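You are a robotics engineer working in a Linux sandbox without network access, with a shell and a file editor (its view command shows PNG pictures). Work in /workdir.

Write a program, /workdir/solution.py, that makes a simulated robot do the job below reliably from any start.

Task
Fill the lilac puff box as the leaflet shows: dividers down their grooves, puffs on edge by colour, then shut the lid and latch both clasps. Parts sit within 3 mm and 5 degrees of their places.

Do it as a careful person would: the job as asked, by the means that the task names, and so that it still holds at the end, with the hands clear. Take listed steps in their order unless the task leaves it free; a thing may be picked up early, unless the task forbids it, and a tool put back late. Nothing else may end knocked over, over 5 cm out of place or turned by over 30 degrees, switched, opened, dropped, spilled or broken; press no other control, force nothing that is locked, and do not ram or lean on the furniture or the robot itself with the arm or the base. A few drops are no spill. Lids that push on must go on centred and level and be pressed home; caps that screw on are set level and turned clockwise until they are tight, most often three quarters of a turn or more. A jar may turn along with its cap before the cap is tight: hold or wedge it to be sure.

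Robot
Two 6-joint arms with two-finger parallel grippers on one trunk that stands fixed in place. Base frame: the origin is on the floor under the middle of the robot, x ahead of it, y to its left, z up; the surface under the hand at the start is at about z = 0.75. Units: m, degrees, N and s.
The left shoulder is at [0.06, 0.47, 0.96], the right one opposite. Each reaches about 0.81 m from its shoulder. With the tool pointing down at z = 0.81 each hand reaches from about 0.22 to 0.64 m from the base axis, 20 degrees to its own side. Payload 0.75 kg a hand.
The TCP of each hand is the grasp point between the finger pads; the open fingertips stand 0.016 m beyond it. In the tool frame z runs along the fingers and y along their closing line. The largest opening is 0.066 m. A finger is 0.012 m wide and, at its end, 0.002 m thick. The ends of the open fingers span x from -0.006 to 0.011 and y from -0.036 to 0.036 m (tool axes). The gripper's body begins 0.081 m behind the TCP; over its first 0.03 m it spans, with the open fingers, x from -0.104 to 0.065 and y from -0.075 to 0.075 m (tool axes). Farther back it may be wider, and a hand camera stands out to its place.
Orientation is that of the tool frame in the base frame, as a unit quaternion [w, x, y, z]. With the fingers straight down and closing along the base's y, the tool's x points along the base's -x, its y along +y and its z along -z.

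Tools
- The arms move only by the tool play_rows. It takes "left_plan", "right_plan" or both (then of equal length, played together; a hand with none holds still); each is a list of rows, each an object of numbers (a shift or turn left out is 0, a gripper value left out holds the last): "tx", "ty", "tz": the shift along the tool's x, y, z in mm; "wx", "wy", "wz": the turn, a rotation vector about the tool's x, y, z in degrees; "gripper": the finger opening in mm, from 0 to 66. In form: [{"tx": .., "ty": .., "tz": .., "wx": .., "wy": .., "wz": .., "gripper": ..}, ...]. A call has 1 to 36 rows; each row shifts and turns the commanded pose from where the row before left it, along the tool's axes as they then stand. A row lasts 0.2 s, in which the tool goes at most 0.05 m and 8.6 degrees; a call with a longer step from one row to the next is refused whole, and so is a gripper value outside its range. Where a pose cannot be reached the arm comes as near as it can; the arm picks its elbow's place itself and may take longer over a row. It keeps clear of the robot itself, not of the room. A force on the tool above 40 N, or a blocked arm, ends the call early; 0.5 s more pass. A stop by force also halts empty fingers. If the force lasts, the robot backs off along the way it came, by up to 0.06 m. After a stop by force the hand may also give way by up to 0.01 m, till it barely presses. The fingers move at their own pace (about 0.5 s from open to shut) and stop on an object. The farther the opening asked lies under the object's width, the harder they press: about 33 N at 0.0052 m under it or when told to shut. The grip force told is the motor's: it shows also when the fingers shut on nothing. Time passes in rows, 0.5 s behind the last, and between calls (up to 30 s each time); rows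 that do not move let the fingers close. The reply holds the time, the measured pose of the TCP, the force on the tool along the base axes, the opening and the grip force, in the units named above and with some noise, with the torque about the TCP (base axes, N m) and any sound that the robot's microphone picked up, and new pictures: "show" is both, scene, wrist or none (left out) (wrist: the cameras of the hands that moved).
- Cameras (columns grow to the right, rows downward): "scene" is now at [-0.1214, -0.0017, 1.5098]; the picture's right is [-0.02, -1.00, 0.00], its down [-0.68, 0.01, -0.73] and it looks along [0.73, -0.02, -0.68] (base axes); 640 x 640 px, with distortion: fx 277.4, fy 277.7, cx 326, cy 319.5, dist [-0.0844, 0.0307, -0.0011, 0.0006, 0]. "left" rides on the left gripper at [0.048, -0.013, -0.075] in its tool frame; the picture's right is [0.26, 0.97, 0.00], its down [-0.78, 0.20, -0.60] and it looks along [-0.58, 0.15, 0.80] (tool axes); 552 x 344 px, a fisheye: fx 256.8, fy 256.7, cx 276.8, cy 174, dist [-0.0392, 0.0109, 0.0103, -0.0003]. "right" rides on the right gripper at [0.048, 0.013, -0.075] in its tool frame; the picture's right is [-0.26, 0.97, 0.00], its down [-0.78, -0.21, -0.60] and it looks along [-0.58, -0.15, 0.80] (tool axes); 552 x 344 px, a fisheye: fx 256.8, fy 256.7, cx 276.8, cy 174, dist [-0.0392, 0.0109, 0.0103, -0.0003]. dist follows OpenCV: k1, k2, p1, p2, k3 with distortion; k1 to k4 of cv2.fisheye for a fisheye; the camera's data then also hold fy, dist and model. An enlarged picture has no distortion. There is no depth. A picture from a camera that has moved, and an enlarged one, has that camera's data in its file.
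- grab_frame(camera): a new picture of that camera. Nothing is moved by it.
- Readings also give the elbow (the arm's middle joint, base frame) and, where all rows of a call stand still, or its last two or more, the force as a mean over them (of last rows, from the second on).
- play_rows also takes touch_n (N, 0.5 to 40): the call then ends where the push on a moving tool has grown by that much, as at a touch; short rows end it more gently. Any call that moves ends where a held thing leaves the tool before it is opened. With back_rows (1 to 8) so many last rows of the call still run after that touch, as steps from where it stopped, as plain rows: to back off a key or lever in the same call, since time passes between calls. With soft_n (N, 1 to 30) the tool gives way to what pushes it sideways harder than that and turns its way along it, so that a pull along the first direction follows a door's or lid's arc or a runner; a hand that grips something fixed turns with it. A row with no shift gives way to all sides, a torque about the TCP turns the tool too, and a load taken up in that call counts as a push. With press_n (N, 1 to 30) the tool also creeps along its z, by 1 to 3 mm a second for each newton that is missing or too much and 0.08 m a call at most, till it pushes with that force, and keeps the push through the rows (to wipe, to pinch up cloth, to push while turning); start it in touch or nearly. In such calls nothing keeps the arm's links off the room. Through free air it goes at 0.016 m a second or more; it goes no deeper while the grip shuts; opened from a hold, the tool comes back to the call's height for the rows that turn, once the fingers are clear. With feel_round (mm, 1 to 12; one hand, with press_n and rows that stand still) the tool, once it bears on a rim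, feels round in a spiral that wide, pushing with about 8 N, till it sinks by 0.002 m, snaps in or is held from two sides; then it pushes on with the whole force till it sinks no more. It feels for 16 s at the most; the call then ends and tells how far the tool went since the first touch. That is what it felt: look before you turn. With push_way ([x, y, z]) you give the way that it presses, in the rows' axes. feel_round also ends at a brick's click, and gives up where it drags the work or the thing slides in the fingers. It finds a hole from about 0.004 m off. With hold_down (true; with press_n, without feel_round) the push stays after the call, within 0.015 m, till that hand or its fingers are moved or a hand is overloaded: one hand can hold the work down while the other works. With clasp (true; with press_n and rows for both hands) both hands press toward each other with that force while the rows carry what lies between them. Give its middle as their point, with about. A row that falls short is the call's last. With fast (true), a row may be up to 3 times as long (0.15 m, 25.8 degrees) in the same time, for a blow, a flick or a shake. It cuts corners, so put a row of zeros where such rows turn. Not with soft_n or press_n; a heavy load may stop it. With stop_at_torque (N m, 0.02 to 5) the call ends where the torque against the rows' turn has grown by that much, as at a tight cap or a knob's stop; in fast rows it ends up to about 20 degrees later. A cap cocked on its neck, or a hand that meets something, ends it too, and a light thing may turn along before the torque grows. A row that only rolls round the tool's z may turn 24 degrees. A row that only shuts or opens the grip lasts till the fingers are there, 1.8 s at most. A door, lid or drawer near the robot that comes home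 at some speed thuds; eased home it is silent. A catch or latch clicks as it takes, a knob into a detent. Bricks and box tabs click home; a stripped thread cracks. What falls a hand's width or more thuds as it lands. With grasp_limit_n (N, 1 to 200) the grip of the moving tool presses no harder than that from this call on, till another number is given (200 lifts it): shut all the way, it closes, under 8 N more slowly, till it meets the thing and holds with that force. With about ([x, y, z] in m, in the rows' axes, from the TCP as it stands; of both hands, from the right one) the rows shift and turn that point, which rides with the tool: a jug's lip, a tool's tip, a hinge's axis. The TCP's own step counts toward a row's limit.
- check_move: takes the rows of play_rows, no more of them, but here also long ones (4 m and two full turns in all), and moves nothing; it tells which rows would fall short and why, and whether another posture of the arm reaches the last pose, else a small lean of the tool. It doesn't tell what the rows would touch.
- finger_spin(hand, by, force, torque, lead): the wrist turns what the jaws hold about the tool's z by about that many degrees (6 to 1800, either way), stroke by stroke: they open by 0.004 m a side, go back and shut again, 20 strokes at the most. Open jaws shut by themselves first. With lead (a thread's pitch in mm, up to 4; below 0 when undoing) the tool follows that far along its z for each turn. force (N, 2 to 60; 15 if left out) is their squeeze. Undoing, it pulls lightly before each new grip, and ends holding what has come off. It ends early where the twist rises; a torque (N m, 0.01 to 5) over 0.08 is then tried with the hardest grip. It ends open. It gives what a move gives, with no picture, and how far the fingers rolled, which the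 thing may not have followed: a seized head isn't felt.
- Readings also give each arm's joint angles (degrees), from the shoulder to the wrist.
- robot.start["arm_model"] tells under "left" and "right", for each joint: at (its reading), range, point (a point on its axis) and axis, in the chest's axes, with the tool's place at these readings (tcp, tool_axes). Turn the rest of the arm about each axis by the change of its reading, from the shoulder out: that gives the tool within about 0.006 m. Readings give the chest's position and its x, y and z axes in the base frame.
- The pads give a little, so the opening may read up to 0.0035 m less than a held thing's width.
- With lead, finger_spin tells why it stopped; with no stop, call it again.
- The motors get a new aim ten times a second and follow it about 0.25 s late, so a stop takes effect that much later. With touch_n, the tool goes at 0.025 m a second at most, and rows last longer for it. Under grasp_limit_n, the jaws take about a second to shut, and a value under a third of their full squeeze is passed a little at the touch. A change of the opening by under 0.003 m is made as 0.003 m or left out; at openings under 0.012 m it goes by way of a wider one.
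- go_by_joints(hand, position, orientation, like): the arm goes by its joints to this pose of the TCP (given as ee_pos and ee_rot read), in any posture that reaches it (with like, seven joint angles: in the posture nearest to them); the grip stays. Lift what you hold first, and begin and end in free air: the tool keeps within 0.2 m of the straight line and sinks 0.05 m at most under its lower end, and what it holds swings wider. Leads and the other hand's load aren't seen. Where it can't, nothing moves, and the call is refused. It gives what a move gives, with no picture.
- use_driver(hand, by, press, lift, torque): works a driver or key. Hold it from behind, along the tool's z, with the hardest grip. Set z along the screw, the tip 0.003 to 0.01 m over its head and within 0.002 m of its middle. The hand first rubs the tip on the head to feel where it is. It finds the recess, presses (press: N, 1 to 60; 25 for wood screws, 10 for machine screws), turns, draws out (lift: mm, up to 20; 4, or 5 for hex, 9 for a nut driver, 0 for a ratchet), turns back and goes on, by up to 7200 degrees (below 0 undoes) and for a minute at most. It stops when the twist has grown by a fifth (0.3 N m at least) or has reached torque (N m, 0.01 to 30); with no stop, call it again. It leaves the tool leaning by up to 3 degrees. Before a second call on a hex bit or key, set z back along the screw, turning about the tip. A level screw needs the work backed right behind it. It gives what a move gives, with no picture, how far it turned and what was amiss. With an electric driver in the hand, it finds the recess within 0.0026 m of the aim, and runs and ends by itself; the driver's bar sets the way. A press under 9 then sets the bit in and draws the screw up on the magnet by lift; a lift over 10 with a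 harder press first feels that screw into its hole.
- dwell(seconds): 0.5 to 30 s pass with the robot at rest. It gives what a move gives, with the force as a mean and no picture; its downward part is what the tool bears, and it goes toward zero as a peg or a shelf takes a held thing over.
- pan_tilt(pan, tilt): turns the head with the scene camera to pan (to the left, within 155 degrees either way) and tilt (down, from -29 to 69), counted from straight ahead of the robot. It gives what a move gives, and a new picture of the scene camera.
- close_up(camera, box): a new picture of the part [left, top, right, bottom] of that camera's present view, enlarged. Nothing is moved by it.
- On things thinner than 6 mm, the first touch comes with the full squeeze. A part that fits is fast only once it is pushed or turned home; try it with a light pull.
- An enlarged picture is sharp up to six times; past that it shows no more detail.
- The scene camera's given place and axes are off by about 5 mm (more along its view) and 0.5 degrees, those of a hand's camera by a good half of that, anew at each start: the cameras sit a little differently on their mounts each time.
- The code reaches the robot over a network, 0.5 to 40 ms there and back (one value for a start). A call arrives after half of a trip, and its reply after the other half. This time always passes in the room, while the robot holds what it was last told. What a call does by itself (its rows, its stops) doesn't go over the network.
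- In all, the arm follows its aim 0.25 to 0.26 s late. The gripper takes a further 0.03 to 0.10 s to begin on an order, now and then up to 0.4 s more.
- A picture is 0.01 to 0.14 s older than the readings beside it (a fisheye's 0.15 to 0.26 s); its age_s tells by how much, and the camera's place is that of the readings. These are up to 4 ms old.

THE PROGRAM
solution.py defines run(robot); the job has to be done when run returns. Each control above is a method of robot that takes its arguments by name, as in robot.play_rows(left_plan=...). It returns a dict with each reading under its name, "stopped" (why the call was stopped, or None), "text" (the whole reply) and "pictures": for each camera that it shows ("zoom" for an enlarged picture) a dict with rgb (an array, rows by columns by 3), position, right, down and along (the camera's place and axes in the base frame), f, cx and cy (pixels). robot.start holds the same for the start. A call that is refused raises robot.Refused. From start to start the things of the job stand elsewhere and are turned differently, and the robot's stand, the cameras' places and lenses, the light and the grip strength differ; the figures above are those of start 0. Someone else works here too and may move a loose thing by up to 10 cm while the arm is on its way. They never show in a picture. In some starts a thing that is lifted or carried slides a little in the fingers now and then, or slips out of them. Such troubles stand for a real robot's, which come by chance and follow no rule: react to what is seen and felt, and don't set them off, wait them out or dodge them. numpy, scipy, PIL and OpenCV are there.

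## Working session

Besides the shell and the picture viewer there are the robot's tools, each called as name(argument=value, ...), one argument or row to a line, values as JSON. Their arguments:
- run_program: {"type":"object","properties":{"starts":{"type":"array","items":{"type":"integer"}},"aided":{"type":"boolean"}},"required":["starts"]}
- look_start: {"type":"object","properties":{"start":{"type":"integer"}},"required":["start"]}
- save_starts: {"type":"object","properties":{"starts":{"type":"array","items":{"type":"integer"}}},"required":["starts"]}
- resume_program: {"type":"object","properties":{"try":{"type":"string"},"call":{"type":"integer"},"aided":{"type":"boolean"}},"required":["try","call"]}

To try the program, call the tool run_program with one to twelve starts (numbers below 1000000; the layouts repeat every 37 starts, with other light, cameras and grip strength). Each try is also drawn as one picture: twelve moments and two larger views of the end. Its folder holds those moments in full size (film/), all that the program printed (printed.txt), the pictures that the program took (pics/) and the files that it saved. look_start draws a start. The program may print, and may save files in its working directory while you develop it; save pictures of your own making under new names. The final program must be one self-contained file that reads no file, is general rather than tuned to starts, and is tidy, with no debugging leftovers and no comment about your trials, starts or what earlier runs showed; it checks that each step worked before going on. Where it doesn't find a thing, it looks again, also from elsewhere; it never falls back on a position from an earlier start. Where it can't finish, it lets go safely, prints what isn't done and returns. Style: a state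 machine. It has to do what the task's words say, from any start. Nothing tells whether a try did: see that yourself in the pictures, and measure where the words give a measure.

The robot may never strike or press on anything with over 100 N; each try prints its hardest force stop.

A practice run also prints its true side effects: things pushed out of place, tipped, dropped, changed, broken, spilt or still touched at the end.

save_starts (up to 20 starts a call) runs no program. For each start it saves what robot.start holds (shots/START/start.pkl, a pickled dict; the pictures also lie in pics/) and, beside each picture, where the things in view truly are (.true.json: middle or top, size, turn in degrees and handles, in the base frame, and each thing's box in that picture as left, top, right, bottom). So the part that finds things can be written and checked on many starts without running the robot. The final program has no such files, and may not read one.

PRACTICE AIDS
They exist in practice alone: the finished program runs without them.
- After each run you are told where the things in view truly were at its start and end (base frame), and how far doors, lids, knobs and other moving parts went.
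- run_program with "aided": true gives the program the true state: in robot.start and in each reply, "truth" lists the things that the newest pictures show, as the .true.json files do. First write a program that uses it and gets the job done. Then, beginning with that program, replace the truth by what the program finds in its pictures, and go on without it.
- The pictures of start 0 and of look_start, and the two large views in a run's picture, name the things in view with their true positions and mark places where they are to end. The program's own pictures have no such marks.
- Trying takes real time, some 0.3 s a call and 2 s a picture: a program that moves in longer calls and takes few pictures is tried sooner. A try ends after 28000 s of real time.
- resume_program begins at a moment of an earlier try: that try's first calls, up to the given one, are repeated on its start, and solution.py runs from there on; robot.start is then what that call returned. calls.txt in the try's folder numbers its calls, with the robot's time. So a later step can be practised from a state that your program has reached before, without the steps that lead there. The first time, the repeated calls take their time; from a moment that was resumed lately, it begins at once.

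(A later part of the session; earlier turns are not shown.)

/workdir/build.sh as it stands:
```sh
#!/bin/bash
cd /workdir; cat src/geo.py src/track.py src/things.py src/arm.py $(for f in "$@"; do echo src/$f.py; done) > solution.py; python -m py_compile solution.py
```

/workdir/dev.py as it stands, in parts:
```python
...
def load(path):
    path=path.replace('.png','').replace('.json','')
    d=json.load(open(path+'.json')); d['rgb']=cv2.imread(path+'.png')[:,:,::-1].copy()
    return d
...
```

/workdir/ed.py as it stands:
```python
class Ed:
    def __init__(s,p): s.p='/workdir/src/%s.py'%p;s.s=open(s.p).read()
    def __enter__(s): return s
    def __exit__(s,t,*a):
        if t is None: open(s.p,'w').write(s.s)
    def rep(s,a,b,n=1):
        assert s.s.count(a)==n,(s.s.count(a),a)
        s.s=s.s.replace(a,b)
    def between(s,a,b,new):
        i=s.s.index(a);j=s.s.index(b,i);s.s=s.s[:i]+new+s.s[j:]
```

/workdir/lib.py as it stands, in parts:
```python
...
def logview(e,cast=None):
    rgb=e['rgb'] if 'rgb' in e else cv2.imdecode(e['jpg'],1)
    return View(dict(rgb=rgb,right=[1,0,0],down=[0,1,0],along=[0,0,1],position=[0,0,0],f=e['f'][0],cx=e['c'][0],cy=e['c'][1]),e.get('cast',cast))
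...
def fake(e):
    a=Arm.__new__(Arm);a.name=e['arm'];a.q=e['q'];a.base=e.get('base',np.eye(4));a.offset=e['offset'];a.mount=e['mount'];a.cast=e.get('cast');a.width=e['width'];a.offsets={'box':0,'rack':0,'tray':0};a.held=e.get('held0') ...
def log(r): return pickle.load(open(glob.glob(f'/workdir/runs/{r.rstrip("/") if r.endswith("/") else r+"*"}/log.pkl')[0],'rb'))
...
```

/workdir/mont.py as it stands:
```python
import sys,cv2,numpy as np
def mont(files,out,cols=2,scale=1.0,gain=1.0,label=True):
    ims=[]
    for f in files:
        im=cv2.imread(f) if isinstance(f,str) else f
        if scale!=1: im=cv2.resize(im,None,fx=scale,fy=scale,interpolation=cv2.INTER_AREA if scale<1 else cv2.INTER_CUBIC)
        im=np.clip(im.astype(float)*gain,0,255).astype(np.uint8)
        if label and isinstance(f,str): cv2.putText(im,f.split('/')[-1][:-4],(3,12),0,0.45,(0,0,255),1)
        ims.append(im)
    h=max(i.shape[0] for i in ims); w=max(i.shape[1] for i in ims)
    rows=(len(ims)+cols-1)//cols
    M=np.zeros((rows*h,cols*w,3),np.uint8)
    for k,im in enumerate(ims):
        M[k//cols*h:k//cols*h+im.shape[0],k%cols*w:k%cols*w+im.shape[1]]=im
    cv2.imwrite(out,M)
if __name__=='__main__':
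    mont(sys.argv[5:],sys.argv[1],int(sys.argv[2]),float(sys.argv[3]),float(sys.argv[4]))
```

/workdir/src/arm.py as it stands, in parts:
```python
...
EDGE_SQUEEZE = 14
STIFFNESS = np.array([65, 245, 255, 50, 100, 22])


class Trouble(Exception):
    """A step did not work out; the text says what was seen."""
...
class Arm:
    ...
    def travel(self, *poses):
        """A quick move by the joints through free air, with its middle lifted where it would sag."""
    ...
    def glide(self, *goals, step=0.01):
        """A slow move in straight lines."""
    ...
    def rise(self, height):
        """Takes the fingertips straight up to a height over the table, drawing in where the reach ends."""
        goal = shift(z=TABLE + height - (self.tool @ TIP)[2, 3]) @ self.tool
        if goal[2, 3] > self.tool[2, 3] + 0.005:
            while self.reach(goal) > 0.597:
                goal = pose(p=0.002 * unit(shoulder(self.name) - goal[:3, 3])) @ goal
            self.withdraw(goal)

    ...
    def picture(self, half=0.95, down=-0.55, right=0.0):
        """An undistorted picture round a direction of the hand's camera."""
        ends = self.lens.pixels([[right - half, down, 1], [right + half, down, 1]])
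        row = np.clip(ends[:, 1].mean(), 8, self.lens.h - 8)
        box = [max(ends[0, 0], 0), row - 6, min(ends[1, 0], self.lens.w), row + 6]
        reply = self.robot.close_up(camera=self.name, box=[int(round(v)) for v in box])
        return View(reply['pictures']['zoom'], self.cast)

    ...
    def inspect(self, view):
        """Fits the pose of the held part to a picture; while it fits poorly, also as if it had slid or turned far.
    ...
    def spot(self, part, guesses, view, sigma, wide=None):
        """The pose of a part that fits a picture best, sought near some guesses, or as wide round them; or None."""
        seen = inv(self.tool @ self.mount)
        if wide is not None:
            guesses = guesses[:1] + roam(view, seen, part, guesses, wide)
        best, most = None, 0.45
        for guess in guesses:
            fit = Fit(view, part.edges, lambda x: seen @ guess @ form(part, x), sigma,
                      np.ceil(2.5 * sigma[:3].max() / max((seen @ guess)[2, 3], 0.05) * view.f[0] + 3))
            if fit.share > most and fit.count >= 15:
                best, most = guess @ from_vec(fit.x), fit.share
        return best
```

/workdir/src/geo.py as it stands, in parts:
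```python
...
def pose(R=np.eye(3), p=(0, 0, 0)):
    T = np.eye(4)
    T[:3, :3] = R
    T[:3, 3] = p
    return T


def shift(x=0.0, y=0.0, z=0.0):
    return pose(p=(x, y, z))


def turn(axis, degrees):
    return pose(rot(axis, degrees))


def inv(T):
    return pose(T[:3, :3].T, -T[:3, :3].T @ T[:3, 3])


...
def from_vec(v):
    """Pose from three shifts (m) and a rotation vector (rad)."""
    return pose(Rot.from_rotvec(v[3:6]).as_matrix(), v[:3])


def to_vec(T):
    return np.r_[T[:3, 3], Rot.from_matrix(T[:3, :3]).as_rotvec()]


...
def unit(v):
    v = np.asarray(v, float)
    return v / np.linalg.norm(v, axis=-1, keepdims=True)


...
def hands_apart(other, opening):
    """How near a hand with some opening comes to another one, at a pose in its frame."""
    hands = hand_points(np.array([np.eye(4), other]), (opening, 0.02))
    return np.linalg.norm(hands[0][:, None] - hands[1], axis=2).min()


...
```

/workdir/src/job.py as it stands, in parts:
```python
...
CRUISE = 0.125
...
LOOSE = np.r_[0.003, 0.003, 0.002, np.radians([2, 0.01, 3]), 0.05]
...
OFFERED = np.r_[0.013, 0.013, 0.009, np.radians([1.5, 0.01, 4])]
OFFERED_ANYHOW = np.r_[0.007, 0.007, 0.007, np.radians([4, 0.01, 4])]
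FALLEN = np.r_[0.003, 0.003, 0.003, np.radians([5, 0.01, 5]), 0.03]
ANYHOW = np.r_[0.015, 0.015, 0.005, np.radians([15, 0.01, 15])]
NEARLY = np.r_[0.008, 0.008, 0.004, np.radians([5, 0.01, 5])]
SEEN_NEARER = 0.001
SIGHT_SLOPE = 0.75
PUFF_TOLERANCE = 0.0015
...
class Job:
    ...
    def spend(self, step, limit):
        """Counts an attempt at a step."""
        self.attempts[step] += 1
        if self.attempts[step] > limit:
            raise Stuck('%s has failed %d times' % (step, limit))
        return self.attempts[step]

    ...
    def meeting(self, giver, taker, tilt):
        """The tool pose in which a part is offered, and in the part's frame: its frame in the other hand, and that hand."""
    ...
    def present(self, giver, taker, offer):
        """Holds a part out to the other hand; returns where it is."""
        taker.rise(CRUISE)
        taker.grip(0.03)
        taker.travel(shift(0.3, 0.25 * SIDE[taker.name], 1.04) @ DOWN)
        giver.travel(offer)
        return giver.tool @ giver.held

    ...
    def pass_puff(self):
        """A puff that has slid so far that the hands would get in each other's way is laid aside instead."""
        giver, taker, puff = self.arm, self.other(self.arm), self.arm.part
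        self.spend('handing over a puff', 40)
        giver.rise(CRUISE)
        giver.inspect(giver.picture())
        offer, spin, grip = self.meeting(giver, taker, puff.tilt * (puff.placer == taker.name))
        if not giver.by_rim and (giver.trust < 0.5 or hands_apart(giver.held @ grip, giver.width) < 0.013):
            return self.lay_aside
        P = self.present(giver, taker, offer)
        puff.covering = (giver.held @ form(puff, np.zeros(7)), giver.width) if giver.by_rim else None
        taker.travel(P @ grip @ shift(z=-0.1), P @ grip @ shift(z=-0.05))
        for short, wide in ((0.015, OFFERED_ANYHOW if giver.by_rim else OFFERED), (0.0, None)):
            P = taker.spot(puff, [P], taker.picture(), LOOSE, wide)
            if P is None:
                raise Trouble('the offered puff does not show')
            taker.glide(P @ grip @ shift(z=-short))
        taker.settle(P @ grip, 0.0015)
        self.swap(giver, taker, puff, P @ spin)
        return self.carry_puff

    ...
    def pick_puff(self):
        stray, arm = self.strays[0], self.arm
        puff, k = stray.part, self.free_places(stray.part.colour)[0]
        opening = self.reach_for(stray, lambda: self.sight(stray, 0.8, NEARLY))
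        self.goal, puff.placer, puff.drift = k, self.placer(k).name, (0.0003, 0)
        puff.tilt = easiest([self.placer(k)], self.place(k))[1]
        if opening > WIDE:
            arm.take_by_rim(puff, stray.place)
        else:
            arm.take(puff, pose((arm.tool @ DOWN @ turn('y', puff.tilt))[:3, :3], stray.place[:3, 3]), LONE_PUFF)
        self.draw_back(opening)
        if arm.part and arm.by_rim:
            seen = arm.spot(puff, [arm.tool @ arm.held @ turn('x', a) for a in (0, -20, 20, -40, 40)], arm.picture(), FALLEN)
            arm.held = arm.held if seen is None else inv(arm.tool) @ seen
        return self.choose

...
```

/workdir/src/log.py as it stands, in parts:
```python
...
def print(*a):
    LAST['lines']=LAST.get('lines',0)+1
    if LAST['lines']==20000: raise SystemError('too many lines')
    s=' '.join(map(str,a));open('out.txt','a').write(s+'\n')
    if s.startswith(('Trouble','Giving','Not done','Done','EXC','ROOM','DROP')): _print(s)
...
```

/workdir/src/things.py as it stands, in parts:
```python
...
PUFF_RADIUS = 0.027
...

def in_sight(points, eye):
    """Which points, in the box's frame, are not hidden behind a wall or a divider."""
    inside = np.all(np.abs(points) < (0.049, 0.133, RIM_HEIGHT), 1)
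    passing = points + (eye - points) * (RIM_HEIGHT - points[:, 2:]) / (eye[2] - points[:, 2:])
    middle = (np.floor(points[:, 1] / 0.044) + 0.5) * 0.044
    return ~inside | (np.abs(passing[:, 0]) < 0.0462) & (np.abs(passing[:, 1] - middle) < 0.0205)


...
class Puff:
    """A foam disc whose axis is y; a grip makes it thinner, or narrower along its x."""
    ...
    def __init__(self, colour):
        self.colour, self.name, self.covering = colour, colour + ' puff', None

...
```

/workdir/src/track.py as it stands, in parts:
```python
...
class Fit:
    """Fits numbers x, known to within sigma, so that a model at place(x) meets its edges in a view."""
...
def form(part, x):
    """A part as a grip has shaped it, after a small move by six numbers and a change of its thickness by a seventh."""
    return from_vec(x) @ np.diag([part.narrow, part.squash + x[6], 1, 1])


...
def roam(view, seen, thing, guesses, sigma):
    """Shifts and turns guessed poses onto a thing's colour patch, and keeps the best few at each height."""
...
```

```bash
cd /workdir && ls -l --time-style=full-iso runs/078*/film.png runs/071*/film.png | awk '{print $7,$9}' | cut -c1-8,19-; cat t76.py; sed -n '/^class Box/,/^class Stand/p' src/things.py
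```

```text
00:00:00 runs/071_start600/film.png
00:00:00 runs/071_start601/film.png
00:00:00 runs/071_start602/film.png
00:00:00 runs/071_start603/film.png
00:00:00 runs/071_start604/film.png
00:00:00 runs/071_start605/film.png
00:00:00 runs/071_start606/film.png
00:00:00 runs/071_start607/film.png
00:00:00 runs/071_start608/film.png
00:00:00 runs/071_start609/film.png
00:00:00 runs/071_start610/film.png
00:00:00 runs/071_start611/film.png
00:00:00 runs/078_start13/film.png
00:00:00 runs/078_start14/film.png
00:00:00 runs/078_start18/film.png
00:00:00 runs/078_start25/film.png
00:00:00 runs/078_start26/film.png
00:00:00 runs/078_start27/film.png
00:00:00 runs/078_start505/film.png
00:00:00 runs/078_start600/film.png
00:00:00 runs/078_start605/film.png
00:00:00 runs/078_start609/film.png
import glob,re,sys,numpy as np
np.set_printoptions(precision=2,suppress=True,linewidth=150)
D=[];S=[];pre=[];A=[]
for f in sorted(sum([glob.glob('runs/%s_*/out.txt'%a) for a in sys.argv[1:]],[])):
    t=open(f).read()
    if 'Done: the box' not in t or 'n 15 worst' not in t: continue
    d={int(m[1]):(float(m[2]),float(m[3])) for m in re.finditer(r'TRUE P(\d+) \[ *(\S+) +(\S+)',t)}
    s={int(m[2]):(float(m[3]),float(m[4]),m[1]=='left') for m in re.finditer(r'SEEN (\w+) (\d+) \[ *(\S+) +(\S+)',t)}
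    p=re.search(r'TRACE shut_lid.*div (\S+) puffs (.*) mean',t)
    if len(d)==10 and len(s)==12 and p and len(p[2].split())==10:
        D.append([d[k] for k in range(10)]);S.append([s[k] for k in range(10)]);pre.append(np.array(p[2].split(),float)-float(p[1])+0.2)
D,S,pre=map(np.array,(D,S,pre));print(len(D),'runs')
print('final x mean',D[...,0].mean(0),'\n        std ',D[...,0].std(0),'\n        min ',D[...,0].min(0),'\n        max ',D[...,0].max(0))
print('final y mean',D[...,1].mean(0),'\n        std ',D[...,1].std(0))
print('seen  x mean',S[...,0].mean(0),'\nseen  y mean',S[...,1].mean(0),'\nleft share  ',S[...,2].mean(0))
print('pre   x mean',pre.mean(0),'\npre-seen x  ',(pre-S[...,0]).mean(0),'\n        std ',(pre-S[...,0]).std(0),'\nfinal-seen y',(D[...,1]-S[...,1]).mean(0),'\n        std ',(D[...,1]-S[...,1]).std(0))
for L in (1,0):
    m=S[...,2]==L;print('left' if L else 'right','pre-seen x',np.array([(pre-S[...,0])[m[:,k],k].mean() if m[:,k].sum()>2 else np.nan for k in range(10)]),'y',np.array([(D[...,1]-S[...,1])[m[:,k],k].mean() if m[:,k].sum()>2 else np.nan for k in range(10)]))
class Box:
    name = 'box'
    turns = range(-75, 76, 15)

    def __init__(self):
        self.pose = self.home = self.viewer = None
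        self.lid, self.dividers, self.puffs, self.latched = 180.0, set(), {}, set()
        rim, lid_rim = frame_lines(0.0489, 0.13315, 0.0565, 0.007, 0.004), frame_lines(0.0489, 0.1332, 0.06015, 0.007, 0.007)
        self.rim, self.lid_rim = (lines[self.plain(lines)] for lines in (rim, lid_rim))
        self.ribs = np.vstack([line_points((x, y + d, 0.005), (x, y + d, 0.045), 0.007)
                               for x in (-0.0446, 0.0446) for y in GROOVES for d in (-0.003, 0.003)])

    @staticmethod
    def plain(lines):
        """Which points of a rim are clear of the catches and the hinges."""
        x, y = lines[:, 0], np.abs(lines[:, 1])
        catch = (x < -0.048) & (np.abs(y - 0.075) < 0.016)
        hinge = (x > 0.048) & ((y < 0.012) | (np.abs(y - 0.096) < 0.012))
        return ~catch & ~hinge

    def colouring(self, view):
        return np.clip(view.lilac / 0.09, 0, 1) * (np.abs(view.tint[..., 0] - 0.05) < 0.15)

    def patch(self, eye):
        body = stepped_outline(eye, [(0.05, 0.134, 0.0), (0.05, 0.134, 0.058)])
        if self.lid > 150:
            lid = stepped_outline(eye - [0.106, 0, 0], [(0.05, 0.134, 0.047), (0.05, 0.134, 0.058)])
            body = np.vstack([body[body[:, 6] >= 0], moved_lines(shift(0.106), lid[lid[:, 6] <= 0])])
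        return patch_of(body, 0.006)

    def edges(self, view, T, reach):
        return (self.open_edges if self.lid else self.shut_edges)(view, T, reach)

    def gap(self, points, at):
        """Signed distances from the open box; for a part at a point within it, all but that hollow counts as solid."""
        over = points[..., 2] - RIM_HEIGHT
        if abs(at[1]) < 0.1327 and abs(at[0]) < 0.049:
            walls = [-0.1327, 0.1327] + [GROOVES[k] for k in self.dividers]
            low, high = max(y for y in walls if y <= at[1]), min(y for y in walls if y > at[1])
            hollow = gap_to_block(points - (0, (low + high) / 2, 1.004), (0.0472, (high - low) / 2 - 0.00115, 1))
            ribs = [gap_to_block(np.abs(points - (0, y, 0)) - (0.045, 0, 0), (0.002, 0.004, 0.05)) for y in GROOVES]
            return np.min([np.maximum(over, -hollow)] + ribs, 0)
        if abs(at[1]) < 0.1327 and abs(at[0] - 0.106) < 0.049:
            return np.maximum(over, -gap_to_block(points - (0.106, 0, 1.048), (0.0472, 0.1315, 1)))
        return gap_to_block(points - (0.053, 0, 0), (0.1036, 0.135, RIM_HEIGHT))

    def floor(self, point):
        """The height of the lowest surface under a point of the base frame."""
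        return 0.004 * np.all(np.abs(apply(inv(self.pose), point)[:2]) < (0.049, 0.133))

    def divider_offset(self, view, camera, k):
        """How far from its seat a divider's top edge shows to a camera that stands beside it, or None."""
        T = inv(camera) @ self.pose
        eye = inv(T)[:3, 3]
        y = GROOVES[k] + np.sign(GROOVES[k] - eye[1]) * Divider.half[1]
        top = edge_points((-0.04, y, RIM_HEIGHT), (0.04, y, RIM_HEIGHT), (0, eye[1] - y, 0), 0.003)
        reach = np.ceil(0.0045 * view.f[0] / np.linalg.norm(top[:, :3].mean(0) - eye))
        found = best_peaks(find_steps(view, -view.lilac, T, top, reach, 0.02))
        rays = view.rays(found[found[:, 7] > 0, 3:5]) @ T[:3, :3]
        offsets = eye[1] + rays[:, 1] * (RIM_HEIGHT - eye[2]) / rays[:, 2] - y
        return float(np.percentile(np.abs(offsets), 60)) if len(offsets) >= 8 else None

    def clasp_front(self, view, camera, y):
        """How far out from the box's middle a yellow clasp stands, or None if none shows."""
        C = inv(self.pose) @ camera
        rays = view.rays(np.argwhere((view.hue[..., 1] < -0.5) & (view.grey > 0.2))[:, ::-1]) @ C[:3, :3].T
        points = C[:3, 3] + rays * (0.046 - C[2, 3]) / rays[:, 2:]
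        out = -points[(np.abs(points[:, 1] - y) < 0.009) & (np.abs(points[:, 0] + 0.075) < 0.025), 0]
        return float(np.percentile(out, 99)) if len(out) > 100 else None

    def shut_edges(self, view, T, reach):
        corners = np.vstack([corners_of((-x, x), (-y, y), (z,)) for x, y, z in (
            (0.0506, 0.131, 0), (0.048, 0.1338, 0), (0.0502, 0.1325, 0.0715), (0.0475, 0.1353, 0.0715))])
        bead = edge_points((-0.0472, -0.12, 0.0694), (-0.0472, 0.12, 0.0694), (-1, 0, 0), 0.005)
        plain = np.where(view.hue[..., 1] < -0.5, np.float32('nan'), view.shade)
        return np.vstack([find_steps(view, view.plastic, T, hull_lines(inv(T)[:3, 3], corners, 0.005), reach, 0.02),
                          find_steps(view, plain, T, bead, reach, 0.04), *self.divider_tops(view, T, reach)])

    def divider_tops(self, view, T, reach):
        tops = [line_points((-0.036, GROOVES[k], RIM_HEIGHT), (0.036, GROOVES[k], RIM_HEIGHT), 0.012) for k in self.dividers]
        return [find_ridges(view, view.shade, T, np.vstack(tops), 0.0023, reach, 0.06)] if tops else []

    def open_edges(self, view, T, reach):
        eye = inv(T)[:3, 3]
        outside = np.sum((eye - self.rim[:, :3]) * -self.rim[:, 6:9], 1)
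        grazing = np.abs(outside) < 0.25 * (eye[2] - 0.0565)
        lines = np.vstack([self.rim[~grazing], moved_lines(lid_pose(self.lid), self.lid_rim)])
        found = [find_ridges(view, view.plastic, T, lines, 0.0035, reach, 0.015)]
        if grazing.any():
            clean = self.rim[grazing]
            clean[:, 6:9] *= np.where(outside[grazing] > 0, -1, 1)[:, None]
            clean[:, :3] -= 0.00183 * clean[:, 6:9]
            found.append(find_steps(view, view.plastic, T, clean, reach, 0.012))
        sight = np.abs(eye - self.ribs[:, :3])
        ribs = self.ribs[(sight[:, 1] < 0.7 * sight[:, 0]) & (sight[:, 0] > 0.3 * sight[:, 2])]
        if len(ribs) and view.f[0] / np.linalg.norm(eye) > 1200:
            found.append(find_ridges(view, view.plastic, T, ribs, 0.0018, reach, 0.012))
        return np.vstack(found + self.divider_tops(view, T, reach))


class Stand:
```

```bash
cd /workdir && python t76.py 078; echo; python t76.py 063 064 065 066 067 068 069 070 078; grep -n "JOLT" src/*.py | head; sed -n 1,23p src/things.py
```

```text
8 runs
final x mean [ 0.21 -0.19  0.23  0.39  0.65  1.06  0.55  0.25  0.25  0.35] 
        std  [1.15 0.62 0.68 0.71 0.54 0.52 1.09 0.92 0.91 0.91] 
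        min  [-1.8 -1.3 -1.2 -0.7 -0.   0.1 -1.  -1.1 -0.9 -1.1] 
        max  [2.4 1.  1.3 1.8 1.8 1.8 3.  1.6 1.3 1.3]
final y mean [-0.18 -0.25  0.16  0.26  0.08  0.16  0.55  0.04  0.38  0.24] 
        std  [0.5  0.57 0.47 0.7  0.91 0.43 0.46 0.73 0.84 0.89]
seen  x mean [-0.39 -0.61  0.19  0.16  0.31  0.81  0.21 -0.08  0.24 -0.05] 
seen  y mean [ 0.25 -0.05  0.21  0.16 -0.07 -0.29  0.57  0.    0.21 -0.15] 
left share   [0.88 0.88 0.88 0.88 0.5  0.5  0.38 0.38 0.25 0.25]
pre   x mean [-0.34 -0.21  0.29  0.16  0.29  1.29  0.66  0.54  0.41  0.16] 
pre-seen x   [ 0.05  0.4   0.1   0.   -0.03  0.48  0.45  0.61  0.17  0.21] 
        std  [0.56 0.43 0.35 0.65 0.47 0.46 0.38 0.49 0.68 0.75] 
final-seen y [-0.42 -0.2  -0.05  0.1   0.15  0.45 -0.02  0.04  0.16  0.39] 
        std  [0.57 0.59 0.37 0.64 0.67 0.59 0.48 0.42 0.66 0.64]
left pre-seen x [-0.06  0.31  0.13 -0.1  -0.05  0.5   0.37  0.17   nan   nan] y [-0.46 -0.26 -0.13  0.    0.4   0.8  -0.4  -0.1    nan   nan]
right pre-seen x [ nan  nan  nan  nan 0.   0.45 0.5  0.88 0.38 0.43] y [  nan   nan   nan   nan -0.1   0.1   0.2   0.12  0.2   0.35]

23 runs
final x mean [-0.66 -0.85 -0.38 -0.2   0.07  0.27 -0.28 -0.28 -0.32 -0.49] 
        std  [1.31 1.13 1.04 1.02 0.81 1.24 1.25 1.05 1.01 1.07] 
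        min  [-3.6 -3.3 -2.4 -2.9 -2.2 -2.7 -2.8 -2.5 -2.6 -2. ] 
        max  [2.4 1.  1.3 1.8 1.8 1.8 3.  1.6 1.3 1.3]
final y mean [-0.24 -0.08  0.31  0.35  0.17 -0.06 -0.02 -0.41 -0.26 -0.44] 
        std  [0.88 0.8  0.81 0.87 0.74 0.6  0.78 0.86 1.18 1.05]
seen  x mean [-0.51 -0.56  0.13  0.07  0.47  0.66  0.19  0.15  0.06 -0.27] 
seen  y mean [-0.07 -0.1   0.27  0.2   0.04 -0.24  0.17 -0.28  0.07 -0.03] 
left share   [0.87 0.87 0.83 0.83 0.65 0.65 0.52 0.52 0.22 0.22]
pre   x mean [-0.46 -0.46  0.06  0.02  0.32  0.67  0.28  0.37  0.41  0.1 ] 
pre-seen x   [ 0.05  0.1  -0.07 -0.05 -0.14  0.01  0.09  0.22  0.35  0.37] 
        std  [0.58 0.56 0.49 0.69 0.51 0.87 0.53 0.54 0.65 0.68] 
final-seen y [-0.17  0.03  0.04  0.15  0.13  0.18 -0.19 -0.13 -0.33 -0.4 ] 
        std  [0.81 0.82 0.71 0.72 0.55 0.59 0.53 0.63 1.   1.  ]
left pre-seen x [-0.    0.01 -0.03 -0.14 -0.21  0.11 -0.02  0.05 -0.04 -0.1 ] y [-0.14  0.03  0.01  0.09  0.26  0.31 -0.48 -0.34 -0.68 -0.72]
right pre-seen x [ 0.43  0.73 -0.27  0.35 -0.03 -0.19  0.21  0.4   0.46  0.51] y [-0.37  0.03  0.22  0.43 -0.1  -0.05  0.13  0.1  -0.23 -0.32]



# ---------------------------------------------------------------- the things, in their own frames

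TABLE = 0.75
GROOVES = [0.088, 0.044, 0.0, -0.044, -0.088]
SEAT_HEIGHT = 0.031
RIM_HEIGHT = 0.058
CLASPS = [0.075, -0.075]
PUFF_RADIUS = 0.027
PUFF_TINTS = {'brown': (0.40, -0.21), 'purple': (0.28, 0.64), 'pink': (0.73, 0.23),
              'yellow': (0.20, -1.27), 'green': (-0.60, -0.44), 'blue': (-0.50, 0.30)}
RIBBON_WIDTH = 26
FACET = 22.5
LEAFLET_ORDER = ['brown', 'purple', 'pink', 'yellow', 'green', 'blue']
PLACES = [(colour, 0.11 - 0.044 * k + side) for k, colour in enumerate(LEAFLET_ORDER) for side in (0.0088, -0.0088)]
HINGE = shift(0.053, 0, 0.0582)
WIDE = 0.03
DIVIDER_GRIP = 0.009
PUFF_GRIP = 0.018
```

```bash
cd /workdir && python - <<'E'
from ed import Ed
with Ed('arm') as e:
    e.rep('''        """The pose of a part that fits a picture best, sought near some guesses, or as wide round them; or None."""
        seen = inv(self.tool @ self.mount)
        if wide is not None:
            guesses = guesses[:1] + roam(view, seen, part, guesses, wide)
        best, most = None, 0.45
        for guess in guesses:
            fit = Fit(view, part.edges, lambda x: seen @ guess @ form(part, x), sigma,
                      np.ceil(2.5 * sigma[:3].max() / max((seen @ guess)[2, 3], 0.05) * view.f[0] + 3))
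            if fit.share > most and fit.count >= 15:
                best, most = guess @ from_vec(fit.x), fit.share
        return best
''','''        """The pose of a puff that fits a picture best, sought near some guesses, or as wide round them; or None."""
        camera = self.tool @ self.mount
        seen = inv(camera)

        def fitted(guess):
            fit = Fit(view, part.edges, lambda x: seen @ guess @ form(part, x), sigma,
                      np.ceil(2.5 * sigma[:3].max() / max((seen @ guess)[2, 3], 0.05) * view.f[0] + 3))
            return fit.share * (fit.count >= 15), guess @ from_vec(fit.x)

        if wide is not None:
            guesses = guesses[:1] + roam(view, seen, part, guesses, wide)
        share, best = max(map(fitted, guesses), key=lambda trial: trial[0])
        if wide is not None:
            other = fitted(mirrored(camera[:3, 3], best))
            if other[0] > share + 0.08:
                share, best = other
        return best if share > 0.45 else None

    def find_swivel(self, view, widest):
        """A puff that is held by its rim may have swivelled between the fingers."""
        guesses = [self.tool @ self.held @ turn('x', angle) for angle in sorted(range(-widest, widest + 1, 20), key=abs)]
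        seen = self.spot(self.part, guesses, view, FALLEN)
        if seen is not None:
            self.held = inv(self.tool) @ seen
''')
    e.rep('''STIFFNESS = np.array([65, 245, 255, 50, 100, 22])
''','''STIFFNESS = np.array([65, 245, 255, 50, 100, 22])
FALLEN = np.r_[0.003, 0.003, 0.003, np.radians([5, 0.01, 5]), 0.03]
''')
with Ed('things') as e:
    e.rep('''def in_sight(points, eye):
''','''def mirrored(eye, P):
    """The other pose in which a disc at P shows an eye the same outline."""
    sight = unit(P[:3, 3] - eye)
    swing = 2 * np.arcsin(np.clip(sight @ P[:3, 1], -1, 1)) * unit(np.cross(sight, P[:3, 1]))
    return pose(Rot.from_rotvec(swing).as_matrix() @ P[:3, :3], P[:3, 3])


def in_sight(points, eye):
''')
with Ed('job') as e:
    e.rep('''FALLEN = np.r_[0.003, 0.003, 0.003, np.radians([5, 0.01, 5]), 0.03]
''','')
    e.rep('SEEN_NEARER = 0.001\n','SEEN_NEARER = 0.0012\n')
    e.rep('''            seen = arm.spot(puff, [arm.tool @ arm.held @ turn('x', a) for a in (0, -20, 20, -40, 40)], arm.picture(), FALLEN)
            arm.held = arm.held if seen is None else inv(arm.tool) @ seen
''','''            arm.find_swivel(arm.picture(), 40)
''')
    e.rep('''        """A puff that has slid so far that the hands would get in each other's way is laid aside instead."""
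        giver, taker, puff = self.arm, self.other(self.arm), self.arm.part
        self.spend('handing over a puff', 40)
        giver.rise(CRUISE)
        giver.inspect(giver.picture())
        offer, spin, grip = self.meeting(giver, taker, puff.tilt * (puff.placer == taker.name))
        if not giver.by_rim and (giver.trust < 0.5 or hands_apart(giver.held @ grip, giver.width) < 0.013):
            return self.lay_aside
        P = self.present(giver, taker, offer)
        puff.covering = (giver.held @ form(puff, np.zeros(7)), giver.width) if giver.by_rim else None
        taker.travel(P @ grip @ shift(z=-0.1), P @ grip @ shift(z=-0.05))
        for short, wide in ((0.015, OFFERED_ANYHOW if giver.by_rim else OFFERED), (0.0, None)):
            P = taker.spot(puff, [P], taker.picture(), LOOSE, wide)
            if P is None:
                raise Trouble('the offered puff does not show')
            taker.glide(P @ grip @ shift(z=-short))
''','''        """A puff is laid aside instead if it has slid so far that the hands would get in each other's way,
        or has been offered too often. One that shows swivelled to the taking hand is offered anew."""
        giver, taker, puff = self.arm, self.other(self.arm), self.arm.part
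        self.spend('handing over a puff', 40)
        giver.rise(CRUISE)
        view = giver.picture()
        giver.inspect(view)
        if giver.by_rim and giver.trust < 1:
            giver.find_swivel(view, 80)
        offer, spin, grip = self.meeting(giver, taker, puff.tilt * (puff.placer == taker.name))
        slid = not giver.by_rim and (giver.trust < 0.5 or hands_apart(giver.held @ grip, giver.width) < 0.013)
        puff.offers += 1
        if slid or puff.offers > 4:
            return self.lay_aside
        P = expected = self.present(giver, taker, offer)
        puff.covering = (giver.held @ form(puff, np.zeros(7)), giver.width) if giver.by_rim else None
        taker.travel(P @ grip @ shift(z=-0.1), P @ grip @ shift(z=-0.05))
        for short, wide in ((0.015, OFFERED_ANYHOW if giver.by_rim else OFFERED), (0.0, None)):
            swivels = (0, -45, 45, 90) if wide is OFFERED_ANYHOW else (0,)
            P = taker.spot(puff, [P @ turn('x', angle) for angle in swivels], taker.picture(), LOOSE, wide)
            if P is None:
                raise Trouble('the offered puff does not show')
            axis = expected[:3, :3].T @ P[:3, 1]
            if giver.by_rim and abs(axis[2]) > 0.45:
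                log('    SWIVEL', axis)
                giver.held = giver.held @ turn('x', np.degrees(np.arctan2(axis[2], axis[1])))
                return self.regroup
            taker.glide(P @ grip @ shift(z=-short))
''')
with Ed('things') as e:
    e.rep("self.colour, self.name, self.covering = colour, colour + ' puff', None","self.colour, self.name, self.covering, self.offers = colour, colour + ' puff', None, 0")
E
cat > t97.py <<'E'
from lib import *
import sys,multiprocessing as mp
def one(d):
    L=pickle.load(open(d+'/log.pkl','rb'));out=[]
    for n,e in enumerate(L):
        g=L[n-1]
        if e['state']=='pass_puff' and e.get('spots') and not e['part'] and g['part'] and g['width']>0.035:
            a=fake(e);v=logview(e);name,P,T=e['spots'][0];p=Puff(name.split()[0]);p.narrow=min((g['width']+0.002)/(2*PUFF_RADIUS),1.0)
            p.covering=(g['held']@form(p,np.zeros(7)),g['width'])
            S=a.spot(p,[P@turn('x',x) for x in(0,-45,45,90)],v,LOOSE,OFFERED_ANYHOW)
            f=lambda X:X is not None and ' '.join('%.0f'%x for x in to_vec(inv(P)@X)*[1000,1000,1000,57,57,57])
            if S is None or T is None or np.linalg.norm(to_vec(inv(T)@S)*[1,1,1,.03,.03,.03])>0.004 or abs((inv(P)@S)[2,1])>0.3: out.append('%s:%d offer old %s | new %s'%(d[14:],n,f(T),f(S)))
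            else: out.append('')
        if e['state']=='pick_puff' and e.get('spots') and not e['part'] and '078' in d:
            a=fake(e);v=logview(e);name,P,T=e['spots'][0];p=Puff(name.split()[0])
            if e.get('ok'): a.base=e['tool1']@inv(a.tool)@a.base
            if e.get('ok') and e['thing']=='box': v.box=e['T']
            S=a.spot(p,[P],v,FALLEN,NEARLY);B=e['poses']['box']
            f=lambda X:X is not None and '%s %s'%(((inv(B)@X)[:3,3]*1000).round(),(inv(B)@X)[:3,1].round(2))
            if (S is None)!=(T is None) or S is not None and abs(S[:3,1]@T[:3,1])<0.97: out.append('%s:%d near old %s | new %s'%(d[14:],n,f(T),f(S)))
            else: out.append('')
    return out
if __name__=='__main__':
    ds=sorted({'/workdir/runs/'+r[0] for r in pickle.load(open('/tmp/rim.pkl','rb')) if r[0]>'060'})
    R=sum(mp.Pool(2).map(one,ds),[]);print(len(R));print('\n'.join(r for r in R if r))
E
time python t97.py
```

```text
97
060_start408:211 offer old 4 -7 -1 6 -0 -4 | new 5 -7 -5 6 -0 -4
078_start13:163 near old [  0. -94.  30.] [-0.01  1.   -0.01] | new False
078_start13:316 near old [  -5. -102.   31.] [0.02 0.76 0.65] | new [  -5. -104.   30.] [-0.    0.94 -0.35]
078_start13:320 offer old False | new -2 3 -13 -51 -4 -9
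078_start13:322 offer old -4 3 -14 -50 -3 -12 | new -4 3 -13 -52 -5 -11
078_start18:109 offer old -3 4 -0 1 -0 -0 | new -9 3 -3 2 0 0
078_start27:138 offer old 1 19 1 -1 -0 -1 | new 0 19 6 -1 0 -1
078_start27:240 offer old -9 17 11 -0 0 0 | new -18 17 18 0 -0 -0
078_start505:204 offer old -4 -3 -4 -0 -0 -1 | new -7 -3 -8 -0 -0 -0
078_start600:121 near old [-4. 28. 30.] [ 0.    0.97 -0.26] | new [-3. 16. 41.] [-0.02  1.    0.1 ]
078_start600:122 near old [-4. 28. 31.] [ 0.    0.96 -0.29] | new [-3.  8. 32.] [ 0.    1.   -0.03]
078_start609:181 near old [  25. -192.   17.] [-0.1  -0.92  0.39] | new [  25. -189.   18.] [ 0.02 -0.52 -0.86]
078_start609:182 near old [  24. -192.   19.] [-0.17 -0.9   0.4 ] | new [  25. -189.   18.] [ 0.02 -0.51 -0.86]
078_start609:185 offer old False | new -9 -6 -4 -59 -84 -89
078_start609:187 offer old False | new -8 -8 -5 92 -3 3
078_start609:189 offer old -7 -7 -11 -54 -3 -11 | new -7 -8 -7 -65 -5 -11
078_start609:192 offer old False | new -9 -8 -6 87 -2 2
078_start609:194 offer old -10 -6 -13 -52 6 33 | new -9 -9 -5 85 -9 9
078_start609:197 offer old False | new -9 -6 -4 84 -10 10
078_start609:199 offer old False | new -10 -9 -5 92 4 -4
078_start609:201 offer old False | new -9 -8 -2 92 -2 2
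078_start609:203 offer old False | new -8 -11 -4 91 -3 3
078_start609:205 offer old False | new -10 -9 -9 82 9 -17
078_start609:207 offer old False | new -7 -9 -8 95 3 -3
078_start609:209 offer old False | new -8 -8 -9 87 -4 5
078_start609:211 offer old False | new -10 -10 -7 86 -9 9
078_start609:213 offer old False | new -9 -10 -6 -66 7 15
078_start609:215 offer old False | new -8 -13 -5 94 -1 1
078_start609:217 offer old False | new -11 -6 -3 -63 -7 -16
real	0m25.190s
user	0m48.483s
sys	0m0.719s
```

```bash
cd /workdir && for x in 060_start408:211:212 078_start18:109:110 078_start27:138:139 078_start27:240:241 078_start505:204:205; do IFS=: read d a b <<< "$x"; grep -E "^  ($a|$b|$((b+1)))  " runs/$d/out.txt | cut -c1-100; done; grep -n "STATE pick_puff" runs/078_start609/out.txt; grep "STATE pick_puff" runs/078_start13/out.txt | cat -n | tail -2; cat res.sh
```

```text
  211    spot blue puff s 0.83 n 50 [ 4.1 -6.8 -0.8] [ 5.7 -0.  -3.5]
  212    spot blue puff s 0.92 n 54 [ 0.6 -1.1 -3.4] [-0.3  0.   0. ]
  213    held ok s 0.75 n 57 by [ 1.7  0.5 -1.4] [ 0.8 -0.   0.2] at [-23.   17.8 252.4] [-77.2  17.
  109    spot pink puff s 0.82 n 42 [-3.   3.8 -0. ] [ 1.  -0.  -0.1]
  110    spot pink puff s 0.76 n 38 [ 0.2 -0.6 -2.1] [-0.1 -0.  -1.2]
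  111    held ok s 0.77 n 58 by [-5.4  0.2  3. ] [-0.4  0.  -0.1] at [ 56.7  20.2 251.5] [ 61.8  67.
  138    spot pink puff s 0.87 n 58 [ 0.7 18.6  1.5] [-1.4 -0.1 -1.1]
  139    spot pink puff s 0.85 n 57 [ 0.8 -0.9 -0.2] [-0.3 -0.  -0.1]
  140    held ok s 0.78 n 59 by [ 0.3  0.2 -1.3] [-0.1 -0.  -0.4] at [-109.5  -21.8  261.2] [ 81.4 -
  240    spot yellow puff s 0.93 n 54 [-8.6 16.9 11.1] [-0.3  0.   0.1]
  241    spot yellow puff s 0.85 n 46 [ 3.4 -1.4 -3.8] [-0.6  0.  -0.2]
  242    held ok s 0.80 n 60 by [-2.3  0.7  2.1] [1.  0.  0.5] at [-182.6    1.9  258.4] [63.7 54.8 
  204    spot green puff s 0.82 n 51 [-3.8 -2.9 -3.9] [-0.3 -0.  -0.5]
  205    spot green puff s 0.80 n 49 [-3.1 -0.7 -4.6] [ 0.4 -0.   0.1]
  206    held ok s 0.88 n 66 by [0.3 0.3 0.3] [ 0.8 -0.  -0.1] at [-107.5 -148.2  255.9] [ 81.2  27.
472:STATE pick_puff call 727 t 1018 goal 10
    10	STATE pick_puff call 1323 t 2006 goal 10
    11	STATE pick_puff call 1402 t 2159 goal 10
#!/bin/bash
# ./res.sh run_folder state [nth]  -> src/r1.py, builds; prints the call
cd /workdir; python - "$@" <<'P'
import sys
L=[l for l in open('runs/%s/states.txt'%sys.argv[1]) if l.split(',')[1].strip()=="'%s'"%sys.argv[2]]
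l=L[int(sys.argv[3]) if len(sys.argv)>3 else 0];open('src/r1.py','w').write('RESUME='+l);print('call',l.split(',')[0][1:])
P
./build.sh job log r1
```

```bash
cd /workdir && python - <<'E'
from ed import Ed
with Ed('job') as e:
    e.rep('''            swivels = (0, -45, 45, 90) if wide is OFFERED_ANYHOW else (0,)
            P = taker.spot(puff, [P @ turn('x', angle) for angle in swivels], taker.picture(), LOOSE, wide)
            if P is None:
''','''            view = taker.picture()
            P = taker.spot(puff, [P], view, LOOSE, wide)
            if P is None and wide is OFFERED_ANYHOW:
                P = taker.spot(puff, [expected @ turn('x', angle) for angle in (-45, 45, 90)], view, LOOSE, wide)
            if P is None:
''')
E
./res.sh 078_start609 pass_puff $(( $(grep -c "^([0-9]*, 'pass_puff'" runs/078_start609/states.txt) - 16 ))
```

```text
call 745
```

resume_program(
  try="078_start609",
  call=745,
  aided=true,
)

```text
start 609: the program ran to its end; ended at 1203 s after 134 calls; force stops 0; side effects: none; picture: runs/079_start609/film.png
truly, at the start (base frame, m): lilac puff box middle [0.432, 0.078, 0.779], turned -89.0 degrees; divider middle [0.503, 0.449, 0.785], turned -82.0 degrees; divider middle [0.508, 0.411, 0.785], turned -82.0 degrees; divider middle [0.514, 0.374, 0.785], turned -82.0 degrees; divider middle [0.519, 0.336, 0.785], turned -82.0 degrees; divider middle [0.524, 0.298, 0.785], turned -82.0 degrees; brown cushion puff middle [0.509, -0.133, 0.785], turned 6.0 degrees; brown cushion puff middle [0.604, -0.28, 0.785], turned 6.0 degrees; purple cushion puff middle [0.44, -0.245, 0.785], turned 6.0 degrees; purple cushion puff middle [0.594, -0.177, 0.785], turned 6.0 degrees; pink cushion puff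 middle [0.524, -0.288, 0.785], turned 6.0 degrees; pink cushion puff middle [0.429, -0.141, 0.785], turned 6.0 degrees; yellow cushion puff middle [0.514, -0.185, 0.785], turned 6.0 degrees; yellow cushion puff middle [0.599, -0.228, 0.785], turned 6.0 degrees; green cushion puff middle [0.434, -0.193, 0.785], turned 6.0 degrees; green cushion puff middle [0.519, -0.237, 0.785], turned 6.0 degrees
truly, at the end (base frame, m): lilac puff box middle [0.423, 0.087, 0.779], turned -89.0 degrees; divider middle [0.424, 0.174, 0.781], turned -89.0 degrees; divider middle [0.424, 0.13, 0.781], turned -89.0 degrees; divider middle [0.426, 0.086, 0.781], turned -89.0 degrees; divider middle [0.427, 0.043, 0.781], turned -89.0 degrees; divider middle [0.429, 0.0, 0.781], turned -89.0 degrees; brown cushion puff middle [0.423, 0.187, 0.781], turned 1.0 degrees; brown cushion puff middle [0.421, 0.204, 0.781], turned 1.0 degrees; purple cushion puff middle [0.425, 0.144, 0.781], turned 1.0 degrees; purple cushion puff middle [0.423, 0.162, 0.781], turned 2.0 degrees; pink cushion puff middle [0.426, 0.118, 0.781], turned 1.0 degrees; pink cushion puff middle [0.426, 0.099, 0.781], turned 1.0 degrees; yellow cushion puff middle [0.426, 0.056, 0.781], turned 0.0 degrees; yellow cushion puff middle [0.425, 0.073, 0.781], turned 0.0 degrees; green cushion puff middle [0.427, 0.03, 0.78], turned 1.0 degrees; green cushion puff middle [0.427, 0.013, 0.78], turned 1.0 degrees
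Trouble: 'Puff' object has no attribute 'offers'
Trouble: 'Puff' object has no attribute 'offers'
Trouble: 'Puff' object has no attribute 'offers'
Trouble: 'Puff' object has no attribute 'offers'
Trouble: 'Puff' object has no attribute 'offers'
Trouble: 'Puff' object has no attribute 'offers'
Trouble: 'Puff' object has no attribute 'offers'
Trouble: 'Puff' object has no attribute 'offers'
Trouble: 'Puff' object has no attribute 'offers'
Trouble: 'Puff' object has no attribute 'offers'
Trouble: 'Puff' object has no attribute 'offers'
Trouble: 'Puff' object has no attribute 'offers'
Trouble: 'Puff' object has no attribute 'offers'
Trouble: 'Puff' object has no attribute 'offers'
Trouble: 'Puff' object has no attribute 'offers'
Trouble: 'Puff' object has no attribute 'offers'
Trouble: 'Puff' object has no attribute 'offers'
Trouble: 'Puff' object has no attribute 'offers'
Trouble: 'Puff' object has no attribute 'offers'
Trouble: 'Puff' object has no attribute 'offers'
Trouble: 'Puff' object has no attribute 'offers'
Trouble: 'Puff' object has no attribute 'offers'
Trouble: 'Puff' object has no attribute 'offers'
Trouble: 'Puff' object has no attribute 'offers'
Not done: 3 puffs to set in place, 1 lid to shut, 2 clasps to latch
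Done score: n 15 worst P0 1.8 P4 1.6 P9 1.5 yaw 2
```

```bash
cd /workdir && python - <<'E'
from ed import Ed
with Ed('things') as e:
    e.rep("self.colour, self.name, self.covering, self.offers = colour, colour + ' puff', None, 0","self.colour, self.name, self.covering = colour, colour + ' puff', None")
    e.rep("    twists, good_share = (), 0.6\n","    twists, good_share, offers = (), 0.6, 0\n")
E
./build.sh job log r1
```

```text
(no output)
```

resume_program(
  try="078_start609",
  call=745,
  aided=true,
)

```text
start 609: the program ran to its end; ended at 1364 s after 208 calls; force stops 0; side effects: none; picture: runs/080_start609/film.png
truly, at the start (base frame, m): lilac puff box middle [0.432, 0.078, 0.779], turned -89.0 degrees; divider middle [0.503, 0.449, 0.785], turned -82.0 degrees; divider middle [0.508, 0.411, 0.785], turned -82.0 degrees; divider middle [0.514, 0.374, 0.785], turned -82.0 degrees; divider middle [0.519, 0.336, 0.785], turned -82.0 degrees; divider middle [0.524, 0.298, 0.785], turned -82.0 degrees; brown cushion puff middle [0.509, -0.133, 0.785], turned 6.0 degrees; brown cushion puff middle [0.604, -0.28, 0.785], turned 6.0 degrees; purple cushion puff middle [0.44, -0.245, 0.785], turned 6.0 degrees; purple cushion puff middle [0.594, -0.177, 0.785], turned 6.0 degrees; pink cushion puff middle [0.524, -0.288, 0.785], turned 6.0 degrees; pink cushion puff middle [0.429, -0.141, 0.785], turned 6.0 degrees; yellow cushion puff middle [0.514, -0.185, 0.785], turned 6.0 degrees; yellow cushion puff middle [0.599, -0.228, 0.785], turned 6.0 degrees; green cushion puff middle [0.434, -0.193, 0.785], turned 6.0 degrees; green cushion puff middle [0.519, -0.237, 0.785], turned 6.0 degrees
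truly, at the end (base frame, m): lilac puff box middle [0.427, 0.075, 0.779], turned -93.0 degrees; divider middle [0.434, 0.161, 0.781], turned -93.0 degrees; divider middle [0.431, 0.118, 0.781], turned -93.0 degrees; divider middle [0.43, 0.074, 0.781], turned -93.0 degrees; divider middle [0.427, 0.031, 0.781], turned -93.0 degrees; divider middle [0.426, -0.012, 0.781], turned -93.0 degrees; brown cushion puff middle [0.433, 0.175, 0.781], turned -3.0 degrees; brown cushion puff middle [0.433, 0.192, 0.781], turned -3.0 degrees; purple cushion puff middle [0.432, 0.132, 0.781], turned -3.0 degrees; purple cushion puff middle [0.432, 0.15, 0.781], turned -2.0 degrees; pink cushion puff middle [0.432, 0.106, 0.781], turned -3.0 degrees; pink cushion puff middle [0.431, 0.087, 0.781], turned -3.0 degrees; yellow cushion puff middle [0.428, 0.044, 0.781], turned -4.0 degrees; yellow cushion puff middle [0.428, 0.061, 0.781], turned -4.0 degrees; green cushion puff middle [0.426, 0.018, 0.781], turned -3.0 degrees; green cushion puff middle [0.425, 0.001, 0.781], turned -3.0 degrees
Done: the box is filled, shut and latched.
Done score: n 15 worst P0 2.2 D0 1.7 D4 1.5 yaw 1
```

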